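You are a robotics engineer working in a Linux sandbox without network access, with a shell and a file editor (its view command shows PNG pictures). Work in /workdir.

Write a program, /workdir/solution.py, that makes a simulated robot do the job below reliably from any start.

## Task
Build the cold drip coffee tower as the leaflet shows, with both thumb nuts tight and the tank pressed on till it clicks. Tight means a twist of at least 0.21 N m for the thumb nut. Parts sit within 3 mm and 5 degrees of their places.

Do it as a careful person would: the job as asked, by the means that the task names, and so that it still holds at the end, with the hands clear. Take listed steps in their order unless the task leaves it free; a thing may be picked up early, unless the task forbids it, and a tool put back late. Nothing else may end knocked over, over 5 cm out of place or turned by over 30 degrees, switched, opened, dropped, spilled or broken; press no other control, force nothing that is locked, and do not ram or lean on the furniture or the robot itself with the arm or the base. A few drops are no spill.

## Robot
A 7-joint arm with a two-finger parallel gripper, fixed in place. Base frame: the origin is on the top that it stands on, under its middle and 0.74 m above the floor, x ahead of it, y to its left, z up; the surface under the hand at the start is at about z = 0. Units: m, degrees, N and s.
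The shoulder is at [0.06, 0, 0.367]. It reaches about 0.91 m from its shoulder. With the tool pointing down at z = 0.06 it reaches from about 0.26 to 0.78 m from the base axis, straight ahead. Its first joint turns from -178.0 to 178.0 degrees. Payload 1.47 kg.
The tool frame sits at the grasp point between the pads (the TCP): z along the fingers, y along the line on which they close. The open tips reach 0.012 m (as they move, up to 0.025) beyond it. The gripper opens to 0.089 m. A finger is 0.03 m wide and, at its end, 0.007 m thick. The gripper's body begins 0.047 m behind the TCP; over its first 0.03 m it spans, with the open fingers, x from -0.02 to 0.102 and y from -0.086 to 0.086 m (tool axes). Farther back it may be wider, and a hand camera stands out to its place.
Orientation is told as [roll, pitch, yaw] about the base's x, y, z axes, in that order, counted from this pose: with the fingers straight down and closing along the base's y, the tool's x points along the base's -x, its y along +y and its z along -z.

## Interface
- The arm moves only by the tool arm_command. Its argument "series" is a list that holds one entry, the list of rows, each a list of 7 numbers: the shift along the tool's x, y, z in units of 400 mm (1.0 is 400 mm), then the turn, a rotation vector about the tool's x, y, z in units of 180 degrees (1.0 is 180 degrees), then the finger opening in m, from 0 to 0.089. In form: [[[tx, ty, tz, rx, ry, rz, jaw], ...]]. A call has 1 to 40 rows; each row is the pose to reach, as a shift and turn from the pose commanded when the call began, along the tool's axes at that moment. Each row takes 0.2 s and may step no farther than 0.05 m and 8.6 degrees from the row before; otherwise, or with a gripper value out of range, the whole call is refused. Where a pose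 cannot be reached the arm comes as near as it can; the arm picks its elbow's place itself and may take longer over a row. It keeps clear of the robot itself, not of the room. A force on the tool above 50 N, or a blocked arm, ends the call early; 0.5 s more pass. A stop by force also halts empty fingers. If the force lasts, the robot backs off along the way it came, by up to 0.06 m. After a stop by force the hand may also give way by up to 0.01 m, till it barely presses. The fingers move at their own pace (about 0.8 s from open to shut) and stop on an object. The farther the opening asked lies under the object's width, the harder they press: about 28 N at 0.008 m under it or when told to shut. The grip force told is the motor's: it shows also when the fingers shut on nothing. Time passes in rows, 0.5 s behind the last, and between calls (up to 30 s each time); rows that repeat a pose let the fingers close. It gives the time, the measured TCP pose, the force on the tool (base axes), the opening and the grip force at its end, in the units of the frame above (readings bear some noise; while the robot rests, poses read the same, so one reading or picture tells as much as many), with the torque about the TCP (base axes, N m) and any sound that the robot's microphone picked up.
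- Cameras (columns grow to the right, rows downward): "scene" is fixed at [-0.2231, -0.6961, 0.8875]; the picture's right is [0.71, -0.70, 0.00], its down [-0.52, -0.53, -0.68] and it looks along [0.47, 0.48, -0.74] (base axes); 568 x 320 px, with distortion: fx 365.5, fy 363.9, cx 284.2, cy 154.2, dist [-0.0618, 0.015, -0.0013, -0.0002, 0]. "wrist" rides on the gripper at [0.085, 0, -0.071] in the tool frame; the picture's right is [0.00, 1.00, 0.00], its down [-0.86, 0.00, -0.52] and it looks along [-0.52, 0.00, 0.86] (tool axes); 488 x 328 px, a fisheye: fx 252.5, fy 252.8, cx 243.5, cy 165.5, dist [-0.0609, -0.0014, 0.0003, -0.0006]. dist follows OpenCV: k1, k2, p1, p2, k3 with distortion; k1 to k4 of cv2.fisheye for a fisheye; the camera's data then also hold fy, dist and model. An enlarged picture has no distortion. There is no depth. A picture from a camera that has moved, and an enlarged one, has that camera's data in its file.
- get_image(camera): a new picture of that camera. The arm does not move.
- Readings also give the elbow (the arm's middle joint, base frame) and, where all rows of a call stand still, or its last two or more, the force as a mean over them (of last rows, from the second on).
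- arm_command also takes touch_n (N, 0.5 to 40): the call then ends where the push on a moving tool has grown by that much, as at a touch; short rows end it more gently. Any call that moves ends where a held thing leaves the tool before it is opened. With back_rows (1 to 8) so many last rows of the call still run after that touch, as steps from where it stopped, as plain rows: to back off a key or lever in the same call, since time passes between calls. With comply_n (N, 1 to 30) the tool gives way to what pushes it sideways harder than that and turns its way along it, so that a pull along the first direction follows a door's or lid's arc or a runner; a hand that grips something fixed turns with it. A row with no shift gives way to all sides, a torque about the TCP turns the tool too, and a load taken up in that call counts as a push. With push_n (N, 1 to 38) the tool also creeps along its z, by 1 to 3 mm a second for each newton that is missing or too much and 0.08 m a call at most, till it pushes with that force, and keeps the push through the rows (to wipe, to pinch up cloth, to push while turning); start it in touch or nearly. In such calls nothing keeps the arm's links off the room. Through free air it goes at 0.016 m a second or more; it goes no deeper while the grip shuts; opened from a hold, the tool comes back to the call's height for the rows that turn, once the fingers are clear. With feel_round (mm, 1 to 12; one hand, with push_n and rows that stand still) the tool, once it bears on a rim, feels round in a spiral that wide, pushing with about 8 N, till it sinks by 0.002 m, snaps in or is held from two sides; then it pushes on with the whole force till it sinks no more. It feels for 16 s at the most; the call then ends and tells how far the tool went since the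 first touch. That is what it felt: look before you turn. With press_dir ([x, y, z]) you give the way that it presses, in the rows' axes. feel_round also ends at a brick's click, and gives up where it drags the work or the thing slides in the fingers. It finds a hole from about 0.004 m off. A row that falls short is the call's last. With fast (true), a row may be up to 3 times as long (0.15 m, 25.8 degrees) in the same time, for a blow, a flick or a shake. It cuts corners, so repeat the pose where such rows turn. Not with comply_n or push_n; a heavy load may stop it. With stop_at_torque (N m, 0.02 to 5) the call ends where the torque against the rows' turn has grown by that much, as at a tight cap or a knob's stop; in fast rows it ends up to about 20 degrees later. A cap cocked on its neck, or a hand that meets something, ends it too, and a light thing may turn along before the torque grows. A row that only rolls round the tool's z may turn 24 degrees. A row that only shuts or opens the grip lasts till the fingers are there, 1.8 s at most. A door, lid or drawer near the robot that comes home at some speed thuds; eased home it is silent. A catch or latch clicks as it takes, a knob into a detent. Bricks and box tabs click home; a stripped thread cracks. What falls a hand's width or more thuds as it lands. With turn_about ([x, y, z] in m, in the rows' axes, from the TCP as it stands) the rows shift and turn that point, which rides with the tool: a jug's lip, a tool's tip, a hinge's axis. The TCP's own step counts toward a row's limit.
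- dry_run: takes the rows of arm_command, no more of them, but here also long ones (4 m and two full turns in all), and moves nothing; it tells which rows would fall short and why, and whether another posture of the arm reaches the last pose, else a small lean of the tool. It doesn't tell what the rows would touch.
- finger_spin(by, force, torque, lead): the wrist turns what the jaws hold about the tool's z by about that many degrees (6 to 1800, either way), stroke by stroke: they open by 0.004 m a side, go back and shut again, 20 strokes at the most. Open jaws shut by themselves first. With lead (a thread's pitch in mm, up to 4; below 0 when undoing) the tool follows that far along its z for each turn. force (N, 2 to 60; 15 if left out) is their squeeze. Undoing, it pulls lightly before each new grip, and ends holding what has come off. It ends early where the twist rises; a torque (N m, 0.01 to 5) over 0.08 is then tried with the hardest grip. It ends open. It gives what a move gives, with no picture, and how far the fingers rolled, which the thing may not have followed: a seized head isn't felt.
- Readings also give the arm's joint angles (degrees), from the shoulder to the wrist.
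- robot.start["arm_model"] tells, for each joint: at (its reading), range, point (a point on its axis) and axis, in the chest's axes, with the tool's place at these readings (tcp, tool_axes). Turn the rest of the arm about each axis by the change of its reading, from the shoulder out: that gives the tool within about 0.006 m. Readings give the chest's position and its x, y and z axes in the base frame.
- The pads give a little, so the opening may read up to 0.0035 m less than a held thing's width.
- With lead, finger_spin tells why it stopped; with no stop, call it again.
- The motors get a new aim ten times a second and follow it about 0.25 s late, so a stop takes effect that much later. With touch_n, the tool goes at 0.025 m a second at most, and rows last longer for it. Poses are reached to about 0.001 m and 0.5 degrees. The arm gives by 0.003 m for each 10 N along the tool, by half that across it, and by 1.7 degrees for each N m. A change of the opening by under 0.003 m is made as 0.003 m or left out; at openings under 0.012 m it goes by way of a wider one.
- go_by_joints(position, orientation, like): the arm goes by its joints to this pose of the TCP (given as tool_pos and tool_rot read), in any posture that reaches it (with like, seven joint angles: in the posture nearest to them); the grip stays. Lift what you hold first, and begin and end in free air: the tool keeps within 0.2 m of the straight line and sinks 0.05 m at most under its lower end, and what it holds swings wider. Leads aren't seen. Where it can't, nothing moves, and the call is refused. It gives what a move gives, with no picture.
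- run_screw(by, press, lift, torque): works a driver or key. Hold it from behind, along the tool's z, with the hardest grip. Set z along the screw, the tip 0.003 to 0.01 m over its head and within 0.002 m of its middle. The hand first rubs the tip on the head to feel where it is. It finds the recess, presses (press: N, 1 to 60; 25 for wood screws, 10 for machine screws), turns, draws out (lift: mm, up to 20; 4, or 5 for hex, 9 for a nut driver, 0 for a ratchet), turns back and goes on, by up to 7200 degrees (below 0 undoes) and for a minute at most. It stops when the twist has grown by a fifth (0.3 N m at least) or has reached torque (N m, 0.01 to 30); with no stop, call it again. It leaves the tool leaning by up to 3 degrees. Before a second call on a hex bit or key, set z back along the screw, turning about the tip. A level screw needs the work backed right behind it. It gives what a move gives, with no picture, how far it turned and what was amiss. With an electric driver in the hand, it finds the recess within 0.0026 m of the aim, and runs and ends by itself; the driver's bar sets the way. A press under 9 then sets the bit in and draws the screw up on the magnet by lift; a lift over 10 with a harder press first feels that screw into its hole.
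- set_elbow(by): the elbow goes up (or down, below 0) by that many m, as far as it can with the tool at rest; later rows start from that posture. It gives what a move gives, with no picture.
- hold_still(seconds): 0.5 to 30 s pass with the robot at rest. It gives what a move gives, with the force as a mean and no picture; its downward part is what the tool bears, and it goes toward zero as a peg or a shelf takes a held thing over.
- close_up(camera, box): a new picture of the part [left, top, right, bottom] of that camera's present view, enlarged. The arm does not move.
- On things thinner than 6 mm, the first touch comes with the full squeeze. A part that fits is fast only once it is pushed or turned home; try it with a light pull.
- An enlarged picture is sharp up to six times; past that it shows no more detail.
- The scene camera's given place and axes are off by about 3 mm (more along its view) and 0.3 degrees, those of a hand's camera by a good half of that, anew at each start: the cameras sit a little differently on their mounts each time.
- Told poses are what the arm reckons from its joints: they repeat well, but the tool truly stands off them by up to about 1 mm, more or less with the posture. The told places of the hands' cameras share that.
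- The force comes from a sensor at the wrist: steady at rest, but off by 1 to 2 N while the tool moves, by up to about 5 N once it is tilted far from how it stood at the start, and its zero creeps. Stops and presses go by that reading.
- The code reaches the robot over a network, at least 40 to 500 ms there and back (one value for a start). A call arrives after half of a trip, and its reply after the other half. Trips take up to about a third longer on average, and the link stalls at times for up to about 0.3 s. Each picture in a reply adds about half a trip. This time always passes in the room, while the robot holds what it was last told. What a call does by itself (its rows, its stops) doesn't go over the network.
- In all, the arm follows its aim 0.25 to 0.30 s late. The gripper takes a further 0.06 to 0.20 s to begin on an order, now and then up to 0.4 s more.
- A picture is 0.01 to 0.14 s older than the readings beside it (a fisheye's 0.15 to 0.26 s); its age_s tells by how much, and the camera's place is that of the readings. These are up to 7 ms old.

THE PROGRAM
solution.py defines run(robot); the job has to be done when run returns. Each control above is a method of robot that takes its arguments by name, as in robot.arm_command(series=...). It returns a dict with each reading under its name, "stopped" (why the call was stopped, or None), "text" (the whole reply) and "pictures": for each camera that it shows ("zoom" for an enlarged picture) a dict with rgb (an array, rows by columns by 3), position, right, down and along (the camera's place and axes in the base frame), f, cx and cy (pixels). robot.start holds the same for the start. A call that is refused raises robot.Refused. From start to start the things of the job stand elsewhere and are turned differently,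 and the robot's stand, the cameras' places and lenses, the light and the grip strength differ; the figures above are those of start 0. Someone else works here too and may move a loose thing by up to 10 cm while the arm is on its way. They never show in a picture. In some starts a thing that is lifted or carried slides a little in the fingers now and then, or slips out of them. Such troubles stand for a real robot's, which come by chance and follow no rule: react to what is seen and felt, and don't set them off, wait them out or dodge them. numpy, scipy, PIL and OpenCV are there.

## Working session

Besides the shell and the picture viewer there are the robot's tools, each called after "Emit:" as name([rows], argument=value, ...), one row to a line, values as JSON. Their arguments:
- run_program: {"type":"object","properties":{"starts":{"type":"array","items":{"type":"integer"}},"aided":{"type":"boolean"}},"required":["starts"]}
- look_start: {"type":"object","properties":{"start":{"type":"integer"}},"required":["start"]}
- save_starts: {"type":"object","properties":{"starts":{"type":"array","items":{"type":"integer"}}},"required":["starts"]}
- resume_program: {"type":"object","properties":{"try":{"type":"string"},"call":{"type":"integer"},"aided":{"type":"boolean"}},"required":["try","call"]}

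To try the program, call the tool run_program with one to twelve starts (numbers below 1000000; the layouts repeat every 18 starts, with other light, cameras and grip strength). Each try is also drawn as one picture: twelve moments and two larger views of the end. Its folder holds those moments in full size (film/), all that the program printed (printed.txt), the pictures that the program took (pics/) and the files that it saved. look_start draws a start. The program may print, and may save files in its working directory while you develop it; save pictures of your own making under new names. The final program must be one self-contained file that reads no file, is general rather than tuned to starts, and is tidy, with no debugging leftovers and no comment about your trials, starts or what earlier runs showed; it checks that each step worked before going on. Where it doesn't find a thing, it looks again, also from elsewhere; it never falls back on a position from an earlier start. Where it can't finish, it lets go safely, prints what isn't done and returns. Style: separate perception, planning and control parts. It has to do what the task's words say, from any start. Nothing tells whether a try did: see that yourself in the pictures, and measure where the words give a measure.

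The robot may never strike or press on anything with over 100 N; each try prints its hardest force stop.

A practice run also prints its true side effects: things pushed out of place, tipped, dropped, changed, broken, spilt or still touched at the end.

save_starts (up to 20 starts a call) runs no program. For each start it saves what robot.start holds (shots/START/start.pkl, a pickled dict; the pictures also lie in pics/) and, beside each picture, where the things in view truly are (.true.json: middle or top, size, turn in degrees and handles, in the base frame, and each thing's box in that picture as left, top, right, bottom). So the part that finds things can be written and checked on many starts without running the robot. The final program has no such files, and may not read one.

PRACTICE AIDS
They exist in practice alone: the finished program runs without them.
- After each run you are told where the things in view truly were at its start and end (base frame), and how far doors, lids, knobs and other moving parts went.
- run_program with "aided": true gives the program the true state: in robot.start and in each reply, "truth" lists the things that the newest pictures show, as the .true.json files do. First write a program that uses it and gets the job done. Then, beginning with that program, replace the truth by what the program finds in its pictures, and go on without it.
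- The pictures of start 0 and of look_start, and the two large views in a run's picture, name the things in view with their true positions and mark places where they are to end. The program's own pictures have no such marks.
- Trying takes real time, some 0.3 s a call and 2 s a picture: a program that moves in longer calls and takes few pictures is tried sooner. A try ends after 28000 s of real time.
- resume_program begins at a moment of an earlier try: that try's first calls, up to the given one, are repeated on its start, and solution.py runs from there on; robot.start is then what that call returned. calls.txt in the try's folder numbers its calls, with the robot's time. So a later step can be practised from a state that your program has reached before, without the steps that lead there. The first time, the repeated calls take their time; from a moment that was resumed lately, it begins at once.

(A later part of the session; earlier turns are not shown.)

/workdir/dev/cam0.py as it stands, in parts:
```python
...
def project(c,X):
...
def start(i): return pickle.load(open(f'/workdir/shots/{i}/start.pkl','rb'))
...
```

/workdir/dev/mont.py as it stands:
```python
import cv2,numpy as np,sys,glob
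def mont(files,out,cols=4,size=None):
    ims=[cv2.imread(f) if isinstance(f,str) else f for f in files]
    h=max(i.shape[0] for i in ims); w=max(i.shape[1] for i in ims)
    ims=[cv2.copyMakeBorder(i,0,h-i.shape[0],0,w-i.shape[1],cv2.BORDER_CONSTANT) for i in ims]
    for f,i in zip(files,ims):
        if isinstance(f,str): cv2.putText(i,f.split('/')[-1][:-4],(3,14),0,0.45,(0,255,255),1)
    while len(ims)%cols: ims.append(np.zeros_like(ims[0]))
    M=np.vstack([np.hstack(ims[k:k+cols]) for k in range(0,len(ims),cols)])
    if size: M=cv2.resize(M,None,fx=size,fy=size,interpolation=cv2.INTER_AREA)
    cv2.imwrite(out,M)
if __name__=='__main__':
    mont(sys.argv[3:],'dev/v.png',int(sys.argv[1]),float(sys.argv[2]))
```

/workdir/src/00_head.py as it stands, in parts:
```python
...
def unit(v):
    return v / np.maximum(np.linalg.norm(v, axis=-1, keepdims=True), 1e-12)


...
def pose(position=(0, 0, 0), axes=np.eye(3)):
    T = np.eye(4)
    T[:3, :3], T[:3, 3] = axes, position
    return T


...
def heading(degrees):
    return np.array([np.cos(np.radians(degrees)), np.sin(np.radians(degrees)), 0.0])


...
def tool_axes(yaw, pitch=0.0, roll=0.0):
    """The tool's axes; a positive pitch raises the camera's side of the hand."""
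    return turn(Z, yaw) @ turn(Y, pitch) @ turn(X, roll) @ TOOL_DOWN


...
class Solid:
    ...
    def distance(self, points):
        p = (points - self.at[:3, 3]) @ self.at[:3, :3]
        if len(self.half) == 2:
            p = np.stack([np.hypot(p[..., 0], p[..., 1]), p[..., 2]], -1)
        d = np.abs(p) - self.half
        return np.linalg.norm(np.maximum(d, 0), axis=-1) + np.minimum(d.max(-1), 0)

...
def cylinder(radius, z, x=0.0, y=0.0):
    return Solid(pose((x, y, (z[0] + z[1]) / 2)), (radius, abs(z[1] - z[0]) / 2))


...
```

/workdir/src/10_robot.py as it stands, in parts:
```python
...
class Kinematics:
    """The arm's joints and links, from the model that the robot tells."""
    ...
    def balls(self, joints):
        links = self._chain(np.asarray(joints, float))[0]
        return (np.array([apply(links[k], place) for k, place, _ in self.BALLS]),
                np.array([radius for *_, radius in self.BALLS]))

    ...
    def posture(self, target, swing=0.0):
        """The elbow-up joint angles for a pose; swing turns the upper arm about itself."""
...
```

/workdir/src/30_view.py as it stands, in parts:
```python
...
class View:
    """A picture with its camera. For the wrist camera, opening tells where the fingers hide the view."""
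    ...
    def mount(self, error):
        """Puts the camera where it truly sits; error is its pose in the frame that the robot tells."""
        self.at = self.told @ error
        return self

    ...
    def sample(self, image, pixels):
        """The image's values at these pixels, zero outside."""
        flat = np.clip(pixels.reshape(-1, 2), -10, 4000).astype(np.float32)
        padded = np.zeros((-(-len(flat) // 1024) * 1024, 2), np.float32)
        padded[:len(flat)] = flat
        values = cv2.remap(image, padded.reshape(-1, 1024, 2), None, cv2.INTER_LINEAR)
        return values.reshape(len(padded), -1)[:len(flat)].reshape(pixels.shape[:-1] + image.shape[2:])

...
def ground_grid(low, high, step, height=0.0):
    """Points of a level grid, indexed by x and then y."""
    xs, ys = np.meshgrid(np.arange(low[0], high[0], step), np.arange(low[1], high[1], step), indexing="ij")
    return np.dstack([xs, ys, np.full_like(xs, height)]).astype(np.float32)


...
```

```bash
cd /workdir; cat > dev/env.py <<'E'
import sys,glob,pickle,os; sys.path.insert(0,'/workdir/dev')
from mont import mont
from cam0 import start,loadpic
for _f in sorted(glob.glob('/workdir/src/*.py')): exec(compile(open(_f).read(),_f,'exec'))
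np.set_printoptions(precision=4,suppress=True,linewidth=170)
def plane(v,o,eu,ev,ur,vr,S,grid=None,lab=2):
    U,V=np.meshgrid(np.arange(ur[0],ur[1],1/S),np.arange(vr[0],vr[1],1/S))
    im=v.sample(v.rgb[...,::-1].copy(),v.project(np.array(o)+U[...,None]*np.array(eu)+V[...,None]*np.array(ev)))
    im=(255*(im/255.)**0.75).astype('u1')
    if grid:
        for t in np.arange(np.ceil(ur[0]/grid)*grid,ur[1]-1/S,grid):
            x=int(round((t-ur[0])*S)); im[::5,x]=(0,0,255) if abs(t)>1e-6 else (0,255,0)
            if round(t/grid)%lab==0: cv2.putText(im,'%d'%round(t*1000),(x-8,im.shape[0]-4),0,0.35,(0,255,255),1)
        for t in np.arange(np.ceil(vr[0]/grid)*grid,vr[1]-1/S,grid):
            y=int(round((t-vr[0])*S)); im[y,::5]=(0,0,255) if abs(t)>1e-6 else (0,255,0)
            if round(t/grid)%lab==0: cv2.putText(im,'%d'%round(-t*1000),(0,y+3),0,0.35,(0,255,255),1)
    return im
E
cat > dev/cal0.py <<'E'
exec(open('/workdir/dev/env.py').read())
def circle_fit(v,c,r,L):
    """quick: centre (at fixed height) and radius of a level circle"""
    a=np.linspace(0,2*np.pi,60,endpoint=False); U=np.c_[np.cos(a),np.sin(a),0*a]; c=np.array(c,float)
    img=cv2.GaussianBlur(v.rgb.astype('f4'),(0,0),1.0)
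    for L in (L,L/2,L/4):
        t=np.linspace(-L,L,41); pr=v.sample(img,v.project(c+U[:,None]*(r+t)[None,:,None]))
        g=np.linalg.norm(np.gradient(pr,axis=1),axis=2); d=t[g.argmax(1)]
        s=least_squares(lambda p:U[:,:2]@p[:2]+p[2]-d,[0,0,0],loss='cauchy',f_scale=L/10).x; c[:2]+=s[:2]; r+=s[2]
    return c,r
def calib(d):
    b=[t for t in d['truth'] if t['name']=='drip tower base'][0]; c=np.array(b['centre'])*(1,1,0)
    pts=[c+Z*0.243+heading(b['yaw'])*0.07,c+Z*0.243-heading(b['yaw'])*0.07,c+Z*0.02]; obs=[]
    for row in d['calib']:
        for k,p in enumerate(row):
            if p is None: continue
            v=View(p)
            if k<2:
                g=ground_grid(pts[k][:2]-0.007,pts[k][:2]+0.007,0.0002,0.243); im=v.sample(v.rgb.astype('f4').min(2),v.project(g))
                K=np.hypot(*np.mgrid[-18:19,-18:19]); K=(K<13)/(K<13).sum()-((K>15)&(K<18))/((K>15)&(K<18)).sum()
                s=cv2.filter2D(im,-1,K.astype('f4')); cc,r=circle_fit(v,g[np.unravel_index(s.argmax(),s.shape)],0.0028,0.0006)
            else:
                g=ground_grid(pts[k][:2]-0.045,pts[k][:2]+0.045,0.0005,0.02); im=v.sample(v.rgb.astype('f4')@np.array([0,1,-1],'f4'),v.project(g))
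                K=np.hypot(*np.mgrid[-75:76,-75:76])*0.5; K=(abs(K-32.5)<1.5)*1.0
                s=cv2.filter2D(im,-1,K.astype('f4'),borderType=cv2.BORDER_CONSTANT); cc,r=circle_fit(v,g[np.unravel_index(s.argmax(),s.shape)],0.034,0.0015)
            obs.append((v,k,v.project(cc),r))
    def res(p):
        E=pose(p[:3],Rotation.from_rotvec(p[3:6]).as_matrix()); P=p[6:].reshape(3,3); out=[]
        for v,k,u,r in obs:
            v.mount(E); out+=list((v.project(P[k])-u)/v.focal*np.linalg.norm(v.eye-P[k])/0.0001)
        return np.r_[out,p[:3]/0.0017,p[3:6]/0.003,(P[:2,2]-0.243)/0.0007,(P[2,2]-0.02)/0.003]
    s=least_squares(res,np.r_[np.zeros(6),np.ravel(pts)],loss='soft_l1',x_scale=0.001); p=s.x
    P=p[6:].reshape(3,3)
    print('E mm',p[:3]*1000,'deg',np.degrees(p[3:6]),'rms mm',np.sqrt(np.mean(s.fun[:-9]**2))*0.1,'span',np.linalg.norm(P[0]-P[1]),'z',P[:,2],'mid',P[:2,:2].mean(0),P[2,:2],c[:2],np.array([o[3] for o in obs])*1000)
    return pose(p[:3],Rotation.from_rotvec(p[3:6]).as_matrix())
E
python3 - <<'E'
exec(open('dev/cal0.py').read())
ims={}
for s in (18,32):
    d=pickle.load(open(f'runs/010_start{s}/survey.pkl','rb')); E=calib(d); pickle.dump(E,open(f'runs/010_start{s}/E.pkl','wb'))
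    print([n for n,*_ in d['side']])
    for n,c,p in d['side']:
        if p is None or n in ims: continue
        v=View(p).mount(E); c=np.array(c)*(1,1,0); e=unit((c-v.eye)*(1,1,0)); eu=np.cross(e,Z)
        ims[n]=(v,c,eu)
out=[]
for n in ('small carafe','grounds cup','stem filter','drip valve','tank lid','water tank','thumb nut','short sleeve'):
    if n in ims:
        v,c,eu=ims[n]; h=0.04 if n!='water tank' else 0.06; out.append(plane(v,c,eu,-Z,(-h,h),(-2.25*h,0.35*h),0.2/h*1000,0.005))
mont(out,'dev/v.png',4)
E
```

```text
E mm [-0.  0.  0.] deg [ 0. -0. -0.] rms mm 6.568756848716142e-14 span 0.14927585914569647 z [0.243 0.243 0.02 ] mid [ 0.291  -0.1319] [ 0.2873 -0.1352] [ 0.288 -0.136] [ 3.0316  2.9729 34.2177]
['short sleeve', 'thumb nut', 'drip tower base', 'leaflet', 'water tank', 'small carafe', 'stem filter', 'grounds cup', 'drip valve', 'tank lid']
E mm [0. 0. 0.] deg [0. 0. 0.] rms mm nan span 0.14 z [0.243 0.243 0.02 ] mid [ 0.215 -0.161] [ 0.215 -0.161] [ 0.215 -0.161] []
['rod collar', 'wide hole shelf', 'small hole shelf', 'long sleeve', 'short sleeve', 'thumb nut', 'drip tower base', 'drip valve', 'small carafe', 'water tank', 'tank lid', 'stem filter']
numpy/_core/fromnumeric.py:3860: RuntimeWarning: Mean of empty slice.
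  return _methods._mean(a, axis=axis, dtype=dtype,
numpy/_core/_methods.py:144: RuntimeWarning: invalid value encountered in scalar divide
  ret = ret.dtype.type(ret / rcount)
```

View /workdir/dev/v.png

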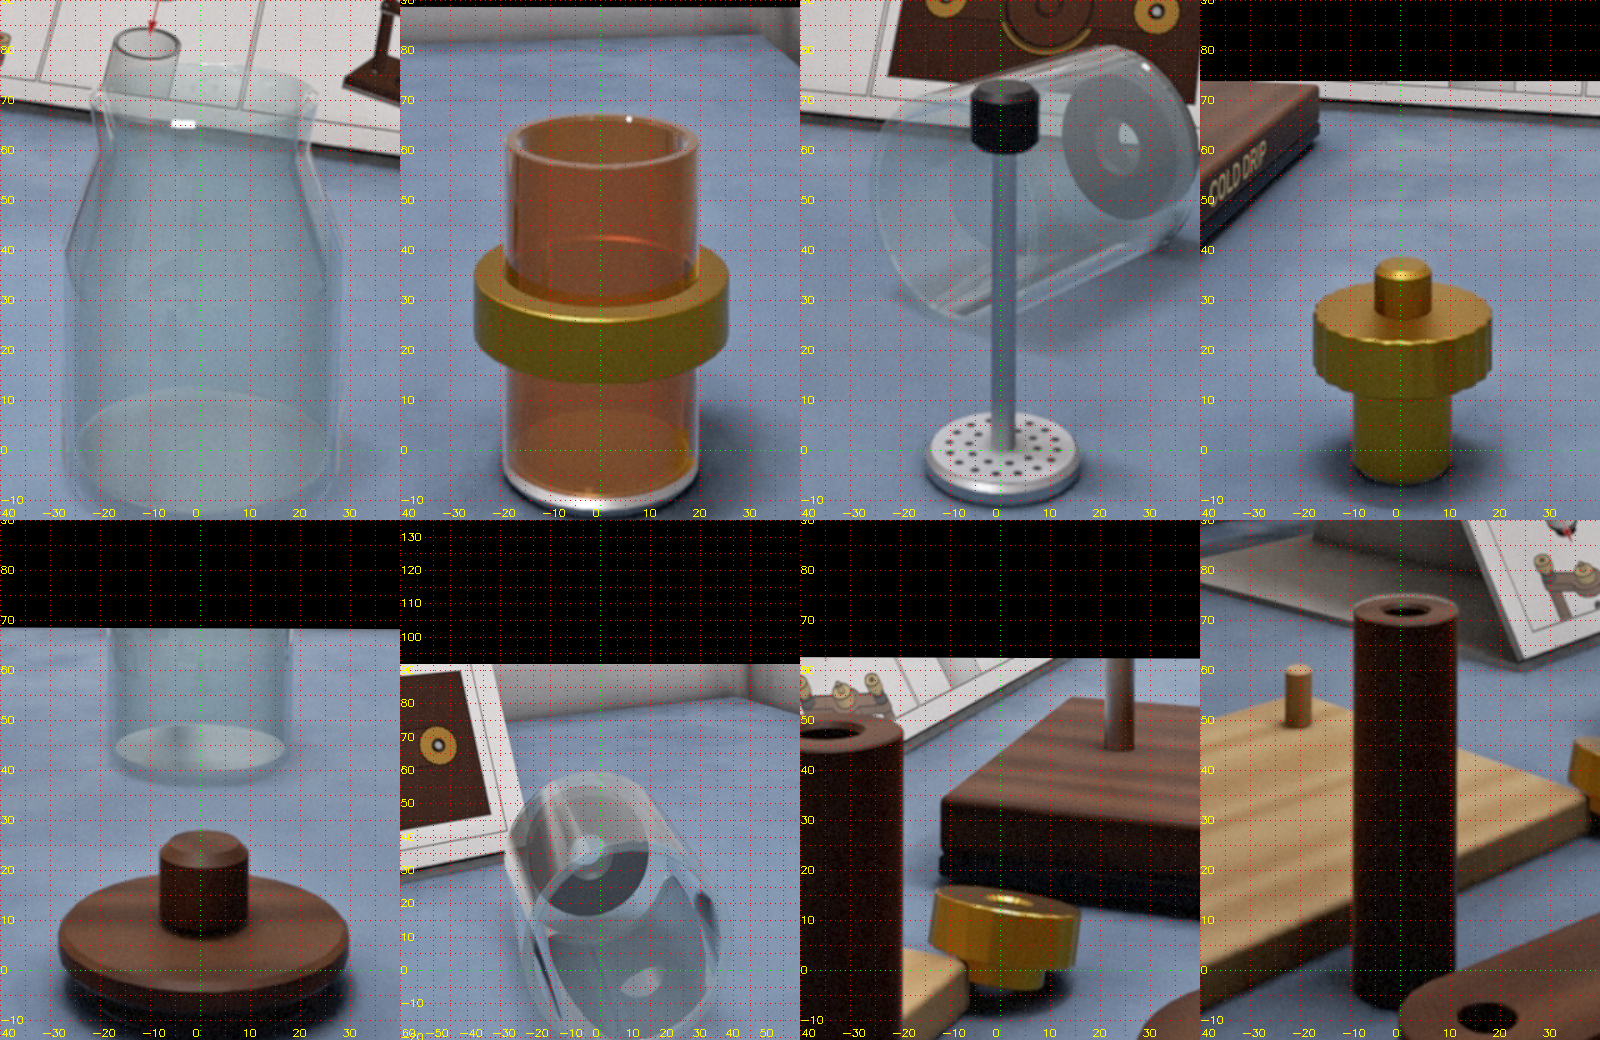

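```bash
cd /workdir; grep -E '^#|REFUSED' runs/010_start18/log.txt runs/010_start32/log.txt | cut -c1-330 | head -14; python3 - <<'E'
exec(open('dev/env.py').read())
for s in (18,32):
    d=pickle.load(open(f'runs/010_start{s}/survey.pkl','rb')); print([t for t in d['truth'] if t['name'] in('leaflet','water tank') or t['name'] not in [n for n,*_ in d['close']]],len(d['survey']),len(d['close']))
k=Kinematics(start(0))
for r in (0.16,0.2,0.24,0.28):
    print(r,[(lambda q:None if q is None else q[[1,3,5]].round().tolist())(k.posture(pose((0.06+r,0,z),tool_axes(150)))) for z in (0.04,0.1,0.2,0.26,0.32,0.4)])
E
```

```text
runs/010_start18/log.txt:# no spot 0.7 -0.5
runs/010_start18/log.txt:96 go_by_joints {'position': [0.288, -0.136, 0.32], 'orientation': [0.0, 0.0, -129.0], 'like': [-30.867, -42.132, 0.0, 153.523, 0.012, 68.603, -81.846]} REFUSED it found no way there; nothing moved
runs/010_start18/log.txt:97 go_by_joints {'position': [0.288, -0.136, 0.32], 'orientation': [-0.0, 0.0, 141.0], 'like': [-30.862, -42.143, 0.0, 153.529, 0.012, 68.608, 8.159]} REFUSED it found no way there; nothing moved
runs/010_start18/log.txt:98 go_by_joints {'position': [0.288, -0.136, 0.32], 'orientation': [-0.0, -0.0, 51.0], 'like': [-30.853, -42.138, 0.0, 153.526, 0.012, 68.606, 98.168]} REFUSED it found no way there; nothing moved
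runs/010_start18/log.txt:102 go_by_joints {'position': [0.029, 0.252, 0.42], 'orientation': [-0.002, -38.001, -5.35], 'like': [125.637, -29.276, 0.0, 132.502, -28.379, 102.294, -48.744]} REFUSED it found no way there; nothing moved
runs/010_start18/log.txt:# blocked path
runs/010_start32/log.txt:92 go_by_joints {'position': [0.215, -0.161, 0.32], 'orientation': [0.0, -0.0, -85.0], 'like': [-46.029, -53.24, 0.0, 158.892, 0.002, 74.348, -141.04]} REFUSED it found no way there; nothing moved
runs/010_start32/log.txt:93 go_by_joints {'position': [0.215, -0.161, 0.32], 'orientation': [0.0, 0.0, -175.0], 'like': [-46.032, -53.257, 0.0, 158.9, 0.002, 74.358, -51.044]} REFUSED it found no way there; nothing moved
runs/010_start32/log.txt:94 go_by_joints {'position': [0.215, -0.161, 0.32], 'orientation': [-0.0, 0.0, 95.0], 'like': [-46.016, -53.261, 0.0, 158.901, 0.002, 74.36, 38.972]} REFUSED it found no way there; nothing moved
runs/010_start32/log.txt:95 go_by_joints {'position': [0.215, -0.161, 0.32], 'orientation': [-0.0, -0.0, 5.0], 'like': [-46.013, -53.244, 0.0, 158.894, 0.002, 74.35, 128.976]} REFUSED it found no way there; nothing moved
runs/010_start32/log.txt:# blocked path
[{'name': 'water tank', 'centre': [0.359, -0.491, 0.028], 'size': [0.056, 0.056, 0.08], 'yaw': -19.0, 'tilt': 90, 'foot_top_z': [0.0, 0.056]}, {'name': 'leaflet', 'centre': [0.548, -0.301, 0.133], 'size': [0.42, 0.193, 0.265], 'yaw': -87.0, 'tilt': 0, 'foot_top_z': [0.0, 0.265]}] 9 19
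[{'name': 'water tank', 'centre': [0.005, -0.323, 0.028], 'size': [0.056, 0.056, 0.08], 'yaw': -47.0, 'tilt': 90, 'foot_top_z': [0.0, 0.056]}, {'name': 'leaflet', 'centre': [0.416, -0.407, 0.133], 'size': [0.42, 0.193, 0.265], 'yaw': -134.0, 'tilt': 0, 'foot_top_z': [0.0, 0.265]}] 10 18
0.16 [None, None, None, [-74.0, 175.0, 79.0], [-72.0, 165.0, 87.0], [-67.0, 150.0, 96.0]]
0.2 [None, None, None, [-58.0, 171.0, 68.0], [-60.0, 161.0, 78.0], [-57.0, 147.0, 90.0]]
0.24 [[15.0, 172.0, -7.0], [-7.0, 175.0, 13.0], [-37.0, 172.0, 45.0], [-45.0, 165.0, 60.0], [-49.0, 157.0, 72.0], [-48.0, 144.0, 85.0]]
0.28 [[17.0, 165.0, -2.0], [-1.0, 167.0, 14.0], [-26.0, 165.0, 41.0], [-34.0, 159.0, 55.0], [-39.0, 151.0, 67.0], [-40.0, 139.0, 81.0]]
```

```bash
cd /workdir; sed -n '/^88 /,/^101 /p' runs/010_start18/log.txt | grep -v -E 'close_up|hold_still|^9[678]' | cut -c1-330; echo;  sed -n '/^87 /,/^98 /p' runs/010_start32/log.txt | grep -v -E 'close_up|hold_still|^9[345]' | cut -c1-330
```

```text
89 [75] go_by_joints {'position': [0.448, -0.231, 0.379], 'orientation': [-0.0, 0.0, 149.184], 'like': [-30.854, -5.071, 0.0, 113.996, 0.006, 71.069, -0.014]} 94.9 [0.4471, -0.2325, 0.3789] [-0.1, 0.1, 149.2] [-0.1, -0.3, 0.3] [0.05, -0.02, 0.0] 0.0888 0.0 [-30.4, -5.2, -0.6, 114.1, 0.0, 70.9, -0.2] 
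91 [79] go_by_joints {'position': [0.288, -0.136, 0.32], 'orientation': [0.0, -0.0, -39.0], 'like': [-30.858, -42.127, 0.0, 153.52, 0.012, 68.601, -171.837]} 100.9 [0.2879, -0.1359, 0.3204] [0.1, -0.1, -39.2] [0.1, -0.6, 0.3] [0.09, 0.02, 0.0] 0.0888 0.0 [-27.6, -42.4, -2.7, 153.6, -2.0, 68.6, -169.7] 
99 [82] arm_command {'series': '3 rows->[0.1, -0.1, -80.4, -0.1, -0.1, 0.2, 89.0]'} 104.2 [0.2879, -0.136, 0.4008] [0.1, -0.2, -39.2] [-0.1, -0.5, 0.3] [0.07, -0.02, -0.01] 0.0888 0.0 [-19.9, -43.5, -7.7, 140.8, -5.3, 82.3, -165.5] 
100 [84] go_by_joints {'position': [0.31, 0.052, 0.397], 'orientation': [-12.506, -2.724, -27.071], 'like': [28.612, -38.759, -5.133, 138.034, -12.993, 88.965, -126.581]} 106.2 [0.3098, 0.0528, 0.3969] [-12.6, -2.8, -26.9] [-0.2, -0.2, 0.2] [0.05, -0.04, 0.0] 0.0888 0.0 [29.1, -38.7, -5.2, 138.0, -13.2, 89.0, -126.4] 
101 [85] go_by_joints {'position': [0.208, 0.204, 0.404], 'orientation': [-16.78, -19.537, -13.153], 'like': [77.125, -34.017, -2.567, 135.268, -20.686, 95.629, -87.663]} 107.9 [0.2079, 0.2038, 0.404] [-17.0, -19.5, -13.1] [-0.2, -0.7, 0.4] [0.11, -0.01, 0.03] 0.0888 0.1 [75.2, -33.8, -1.1, 135.1, -20.1, 95.4, -88.5] 

89 [91] go_by_joints {'position': [0.081, -0.421, 0.371], 'orientation': [0.064, 4.945, 92.938], 'like': [-85.076, -14.641, -1.8, 126.125, -0.6, 63.567, 0.463]} 124.1 [0.0806, -0.42, 0.371] [0.0, 4.9, 92.9] [0.0, -0.6, 0.1] [0.09, 0.01, -0.01] 0.0889 0.2 [-83.1, -14.7, -3.7, 126.1, -1.1, 63.6, 0.8] 
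90 [92] go_by_joints {'position': [0.344, -0.295, 0.379], 'orientation': [0.0, 0.0, 133.912], 'like': [-46.053, -13.182, 0.0, 122.249, 0.001, 70.934, 0.027]} 126.0 [0.3436, -0.2945, 0.3793] [0.0, -0.1, 133.8] [-0.1, -0.5, 0.1] [0.07, -0.02, 0.0] 0.0889 0.1 [-46.4, -13.2, 0.3, 122.1, 0.1, 71.2, 0.0] 
92 go_by_joints {'position': [0.215, -0.161, 0.32], 'orientation': [0.0, -0.0, -85.0], 'like': [-46.029, -53.24, 0.0, 158.892, 0.002, 74.348, -141.04]} REFUSED it found no way there; nothing moved
96 [95] arm_command {'series': '3 rows->[-0.7, 0.7, -80.0, 0.1, -0.1, 0.2, 89.0]'} 130.2 [0.3426, -0.2946, 0.459] [-0.1, -0.1, 133.7] [0.1, -0.4, 0.4] [0.06, 0.02, 0.0] 0.0889 0.0 [-45.9, -13.3, -0.3, 109.2, 0.0, 84.2, 0.1] 
97 [97] go_by_joints {'position': [0.439, -0.082, 0.435], 'orientation': [8.959, -9.117, -162.922], 'like': [-4.701, -14.109, -0.2, 113.833, -11.797, 85.463, -21.226]} 132.9 [0.4389, -0.0831, 0.4353] [9.0, -9.2, -162.9] [0.4, -0.9, 0.4] [0.15, 0.06, -0.03] 0.0889 0.1 [-5.5, -14.0, 0.3, 113.7, -11.7, 85.5, -21.5] 
98 [98] go_by_joints {'position': [0.409, 0.137, 0.422], 'orientation': [10.209, -23.433, -99.666], 'like': [36.498, -14.917, -0.1, 118.467, -23.593, 86.726, -42.551]} 134.8 [0.4083, 0.1367, 0.4216] [10.2, -23.6, -99.6] [0.5, -0.5, 0.2] [0.09, 0.07, -0.03] 0.0889 0.1 [36.0, -14.9, 0.5, 118.6, -23.6, 86.7, -42.6] 
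```

```bash
cd /workdir
python3 - <<'E'
exec(open('dev/env.py').read())
k=Kinematics(start(0)); pole=cylinder(0.03,(0.1,1),-0.095,0.175)
for q in ([-27.6,-42.4,-2.7,153.6,-2.0,68.6,-169.7],[-30.9,-42.1,0,153.5,0,68.6,8],[-19.9,-43.5,-7.7,140.8,-5.3,82.3,-165.5],[-46,-53,0,159,0,74,0],[125.637,-29.276,0.0,132.502,-28.379,102.294,-48.744]):
    P,R=k.balls(q); d=pole.distance(P)-R; print(d.min().round(4),d.argmin())
for sw in (-60,-40,-20,0,20,40,60):
  row=[]
  for z in (0.09,0.15,0.26,0.34,0.42):
    q=k.posture(pose((0.215,-0.161,z),tool_axes(130)),sw)
    if q is None: row.append(None); continue
    P,R=k.balls(q); row.append((q[[0,1,3,4]].round().astype(int).tolist(),round((pole.distance(P)-R).min()*1000)))
  print(sw,row)
E
```

```text
0.0214 4
0.0148 4
0.0388 2
-0.0501 5
-0.0598 16
-60 [([0, -9, 176, -41], 66), ([-3, -44, 174, -55], 30), None, None, None]
-40 [([-16, -7, 177, -28], 94), ([-18, -34, 176, -37], 55), ([-3, -64, 165, -37], 17), ([22, -79, 151, -40], 25), None]
-20 [([-31, -6, 177, -14], 119), ([-33, -30, 177, -19], 52), ([-26, -53, 167, -18], 16), ([-19, -57, 155, -17], 22), ([-11, -56, 141, -17], 29)]
0 [([-46, -6, 178, 0], 127), ([-46, -29, 178, 0], 46), ([-46, -51, 168, 0], -42), ([-46, -53, 156, 0], -51), ([-46, -51, 142, 0], -45)]
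20 [([-61, -6, 177, 14], 127), ([-60, -30, 177, 19], 47), ([-66, -53, 167, 18], -54), ([-73, -57, 155, 17], -63), ([-81, -56, 141, 17], -36)]
40 [([-76, -7, 177, 28], 127), ([-74, -34, 176, 37], 54), ([-89, -64, 165, 37], 27), ([-114, -79, 151, 40], 146), None]
60 [([-92, -9, 176, 41], 128), ([-90, -44, 174, 55], 68), None, None, None]
```

```bash
cd /workdir; ls; wc -l src/*.py dev/*.py; cat src/00_head.py src/10_robot.py
```

```text
dev
pics
runs
shots
solution.py
src
start0
  141 src/00_head.py
  114 src/10_robot.py
  106 src/30_view.py
   15 src/50_plan0.py
   51 src/70_arm.py
   34 dev/base0.py
   35 dev/cal0.py
   27 dev/cam0.py
   17 dev/env.py
   22 dev/gripview.py
   34 dev/kin0.py
   21 dev/logrobot.py
   13 dev/mont.py
   15 dev/sheet.py
    9 dev/truth.py
   82 dev/x_survey.py
  736 total
"""Builds the cold drip coffee tower with a 7-joint arm and a wrist camera.

The file has five parts: geometry, the parts' models, perception, planning and control.
The job itself, in the leaflet's order, stands at the end. Units are m, N and degrees.
"""
from dataclasses import dataclass, field
from functools import lru_cache
import itertools

import cv2
import numpy as np
from scipy import ndimage
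from scipy.optimize import least_squares
from scipy.spatial.transform import Rotation


class Trouble(Exception):
    """A step did not work out; the message says how."""


# ======================================================================================
# Geometry: poses are 4 x 4 matrices
# ======================================================================================

X, Y, Z = np.eye(3)
TOOL_DOWN = np.diag([-1.0, 1.0, -1.0])


def unit(v):
    return v / np.maximum(np.linalg.norm(v, axis=-1, keepdims=True), 1e-12)


def turn(axis, degrees):
    return Rotation.from_rotvec(np.asarray(axis, float) * degrees, degrees=True).as_matrix()


def pose(position=(0, 0, 0), axes=np.eye(3)):
    T = np.eye(4)
    T[:3, :3], T[:3, 3] = axes, position
    return T


def inverse(T):
    return pose(-T[:3, :3].T @ T[:3, 3], T[:3, :3].T)


def apply(T, points):
    return np.asarray(points) @ T[:3, :3].T + T[:3, 3]


def shifted(T, by):
    return pose(T[:3, 3] + by, T[:3, :3])


def heading(degrees):
    return np.array([np.cos(np.radians(degrees)), np.sin(np.radians(degrees)), 0.0])


def bearing(v):
    return np.degrees(np.arctan2(v[1], v[0]))


def wrap(degrees, period=360.0):
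    return (degrees + period / 2) % period - period / 2


def angle_between(a, b):
    return np.degrees(np.arccos(np.clip(unit(a) @ unit(b), -1, 1)))


def turn_between(a, b):
    """The smallest rotation that takes direction a to direction b."""
    axis = np.cross(a, b)
    return turn(unit(axis) if np.linalg.norm(axis) > 1e-9 else X, angle_between(a, b))


def tool_axes(yaw, pitch=0.0, roll=0.0):
    """The tool's axes; a positive pitch raises the camera's side of the hand."""
    return turn(Z, yaw) @ turn(Y, pitch) @ turn(X, roll) @ TOOL_DOWN


def between(A, B, share):
    spin = Rotation.from_matrix(A[:3, :3].T @ B[:3, :3]).as_rotvec()
    return pose(A[:3, 3] + share * (B[:3, 3] - A[:3, 3]),
                A[:3, :3] @ Rotation.from_rotvec(share * spin).as_matrix())


def gap(A, B):
    """Distance and angle between two poses."""
    spin = Rotation.from_matrix(A[:3, :3].T @ B[:3, :3]).magnitude()
    return np.linalg.norm(A[:3, 3] - B[:3, 3]), np.degrees(spin)


@dataclass
class Solid:
    """A box (three half sizes) or a cylinder along z (radius and half length)."""
    at: np.ndarray
    half: tuple

    def distance(self, points):
        p = (points - self.at[:3, 3]) @ self.at[:3, :3]
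        if len(self.half) == 2:
            p = np.stack([np.hypot(p[..., 0], p[..., 1]), p[..., 2]], -1)
        d = np.abs(p) - self.half
        return np.linalg.norm(np.maximum(d, 0), axis=-1) + np.minimum(d.max(-1), 0)

    def skin(self, step):
        """Points on the surface, about step apart."""
        def spread(half):
            return np.linspace(-half, half, int(np.ceil(2 * half / step)) + 1)
        if len(self.half) == 2:
            radius, half = self.half
            around = np.linspace(0, 2 * np.pi, max(8, int(2 * np.pi * radius / step)), endpoint=False)
            rings = [(radius, z) for z in spread(half)] + [(radius / 2, -half), (radius / 2, half)]
            points = np.array([(r * np.cos(a), r * np.sin(a), z) for r, z in rings for a in around])
        else:
            points = np.array(list(itertools.product(*map(spread, self.half))))
            points = points[(np.abs(points) >= np.array(self.half) - 1e-9).any(1)]
        return apply(self.at, points)

    def moved(self, T):
        return Solid(T @ self.at, self.half)


def box(x, y, z):
    low, high = np.sort(np.array([x, y, z], float), axis=1).T
    return Solid(pose((low + high) / 2), tuple((high - low) / 2))


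def cylinder(radius, z, x=0.0, y=0.0):
    return Solid(pose((x, y, (z[0] + z[1]) / 2)), (radius, abs(z[1] - z[0]) / 2))


def bar(start, end, half_width, half_thickness):
    """A box from start to end; its width lies as near to the x axis as it can."""
    start, end = np.array(start, float), np.array(end, float)
    along = unit(end - start)
    across = unit(X - along * along[0])
    return Solid(pose((start + end) / 2, np.column_stack([across, np.cross(along, across), along])),
                 (half_width, half_thickness, np.linalg.norm(end - start) / 2))


# ======================================================================================
# Models: the robot
# ======================================================================================

OPEN = 0.089
SHOULDER = np.array([0.06, 0.0, 0.367])
CAMERA = pose((0.085, 0.0, -0.071), np.column_stack([Y, (-0.8566, 0, -0.5159), (-0.5159, 0, 0.8566)]))
CAMERA_TILT = 31.06
STAND = [box((-0.135, 0.135), (-0.135, 0.215), (0.068, 0.1)), cylinder(0.125, (0.0, 0.07)),
         cylinder(0.064, (0.1, 0.3), 0.06), cylinder(0.045, (0.1, 1.0), -0.095, 0.175)]


def finger_reach(opening):
    """How far the finger tips stand beyond the TCP; they advance as the hand shuts."""
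    return np.sqrt(0.0547 ** 2 - (0.035 - (OPEN - opening) / 2) ** 2) - 0.030


def finger_solids(opening):
    tip, face = finger_reach(opening), opening / 2
    knuckle = np.interp(opening, (0, 0.021, 0.056, OPEN), (0.054, 0.062, 0.075, 0.087))
    rise = np.interp(opening, (0, 0.021, 0.056, OPEN), (-0.040, -0.045, -0.055, -0.069))
    solids = []
    for side in (-1, 1):
        joint = (0, side * (face + 0.011), tip - 0.046)
        elbow = (0, side * (knuckle - 0.006), rise)
        solids += [box((-0.0155, 0.0155), (side * face, side * (face + 0.007)), (tip - 0.040, tip)),
                   box((-0.009, 0.009), (side * face, side * (face + 0.0135)), (tip - 0.040, tip - 0.009)),
                   bar(joint, (0, side * 0.02, -0.064), 0.013, 0.006),
                   bar(joint, elbow, 0.007, 0.008), bar(elbow, (0, side * 0.04, -0.085), 0.007, 0.007)]
    return solids


def palm_solids():
    return [box((-0.023, 0.031), (-0.051, 0.051), (-0.075, -0.047)),
            box((-0.031, 0.035), (-0.051, 0.051), (-0.112, -0.075)),
            box((-0.037, 0.037), (-0.048, 0.048), (-0.152, -0.112)),
            box((-0.057, -0.03), (-0.016, 0.016), (-0.121, -0.082)),
            Solid(pose((0.095, 0, -0.084), turn(Y, -CAMERA_TILT)), (0.0125, 0.013, 0.0125)),
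            Solid(pose((0.06, 0, -0.106), turn(Y, -CAMERA_TILT)), (0.031, 0.005, 0.005)),
            box((-0.011, 0.011), (-0.053, -0.03), (-0.176, -0.154)), cylinder(0.041, (-0.24, -0.15))]


@lru_cache(maxsize=None)
def hand_points(opening):
    """Points on the hand's surface, in the tool's frame."""
    return np.vstack([s.skin(0.004) for s in finger_solids(opening)] + [s.skin(0.008) for s in palm_solids()])


class Kinematics:
    """The arm's joints and links, from the model that the robot tells."""

    # Balls round the links: the joint that carries them, their place in the straight arm, their radius.
    BALLS = [(1, (0.06, 0.105, 0.367), 0.07), (1, (0.06, 0.1, 0.45), 0.065), (1, (0.06, 0.04, 0.51), 0.06),
             (1, (0.06, 0.0, 0.56), 0.056), (2, (0.085, 0.0, 0.62), 0.056), (2, (0.112, -0.015, 0.66), 0.06),
             (3, (0.112, -0.095, 0.66), 0.062), (3, (0.075, -0.09, 0.71), 0.055), (3, (0.04, -0.055, 0.755), 0.054),
             (3, (0.035, 0.0, 0.78), 0.056), (3, (0.035, 0.0, 0.825), 0.052), (4, (0.035, -0.005, 0.87), 0.052),
             (4, (0.035, -0.04, 0.91), 0.046), (4, (0.035, -0.07, 0.955), 0.042), (4, (0.035, -0.07, 1.0), 0.046),
             (5, (0.035, -0.015, 1.003), 0.048), (5, (0.035, 0.025, 1.003), 0.048), (5, (0.0, 0.0, 1.025), 0.048),
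             (5, (-0.041, 0.0, 1.005), 0.046)]

    def __init__(self, start):
        model = start["arm_model"]
        chest = pose(start["chest position"], np.array(start["chest axes"]).T)
        self.range = np.array(model["range"], float) + (3, -3)
        self.axes = unit(np.array(model["axis"]) @ chest[:3, :3].T)
        self.points = apply(chest, model["point"])
        self.tool = chest @ pose(model["tcp"], Rotation.from_matrix(np.array(model["tool_axes"]).T).as_matrix())
        _, self.axes, self.points, self.tool = self._chain(-np.array(model["at"]))

    def _chain(self, joints):
        spins = Rotation.from_rotvec(self.axes * np.radians(joints)[:, None]).as_matrix()
        links = np.tile(np.eye(4), (7, 1, 1))
        links[:, :3, :3] = spins
        links[:, :3, 3] = self.points - np.einsum("nij,nj->ni", spins, self.points)
        for k in range(1, 7):
            links[k] = links[k - 1] @ links[k]
        axes = np.einsum("nij,nj->ni", links[:, :3, :3], self.axes)
        points = np.einsum("nij,nj->ni", links[:, :3, :3], self.points) + links[:, :3, 3]
        return links, axes, points, links[6] @ self.tool

    def forward(self, joints):
        return self._chain(np.asarray(joints, float))[3]

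    def balls(self, joints):
        links = self._chain(np.asarray(joints, float))[0]
        return (np.array([apply(links[k], place) for k, place, _ in self.BALLS]),
                np.array([radius for *_, radius in self.BALLS]))

    def solve(self, target, guess):
        """Joint angles near guess that reach target; the third joint stays as guessed. None if out of reach."""
        joints, free = np.array(guess, float), [0, 1, 3, 4, 5, 6]
        for _ in range(40):
            _, axes, points, tool = self._chain(joints)
            spin = Rotation.from_matrix(target[:3, :3] @ tool[:3, :3].T).as_rotvec()
            error = np.r_[target[:3, 3] - tool[:3, 3], 0.3 * spin]
            if np.linalg.norm(error) < 1e-4:
                joints[6] = wrap(joints[6])
                within = (joints >= self.range[:, 0]).all() and (joints <= self.range[:, 1]).all()
                return joints if within and joints[3] > 30 else None
            J = np.vstack([np.cross(axes, tool[:3, 3] - points).T, 0.3 * axes.T])[:, free]
            step = np.degrees(J.T @ np.linalg.solve(J @ J.T + 2e-5 * np.eye(6), error))
            joints[free] += step * min(1, 25 / np.abs(step).max())
        return None

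    def posture(self, target, swing=0.0):
        """The elbow-up joint angles for a pose; swing turns the upper arm about itself."""
        wrist = target[:3, 3] - 0.25 * target[:3, 2] - SHOULDER
        azimuth, span = bearing(wrist), np.linalg.norm(wrist)
        bend = np.interp(span, (0.2, 0.45, 0.6, 0.72), (175, 135, 100, 50))
        lean = np.interp(span, (0.2, 0.45, 0.72), (-35, 0, 55))
        spin = wrap(180 + azimuth - bearing(target[:3, 1]) + 90)
        return self.solve(target, (azimuth - swing, lean, swing, bend, 0, 180 - bend - lean, spin))
```

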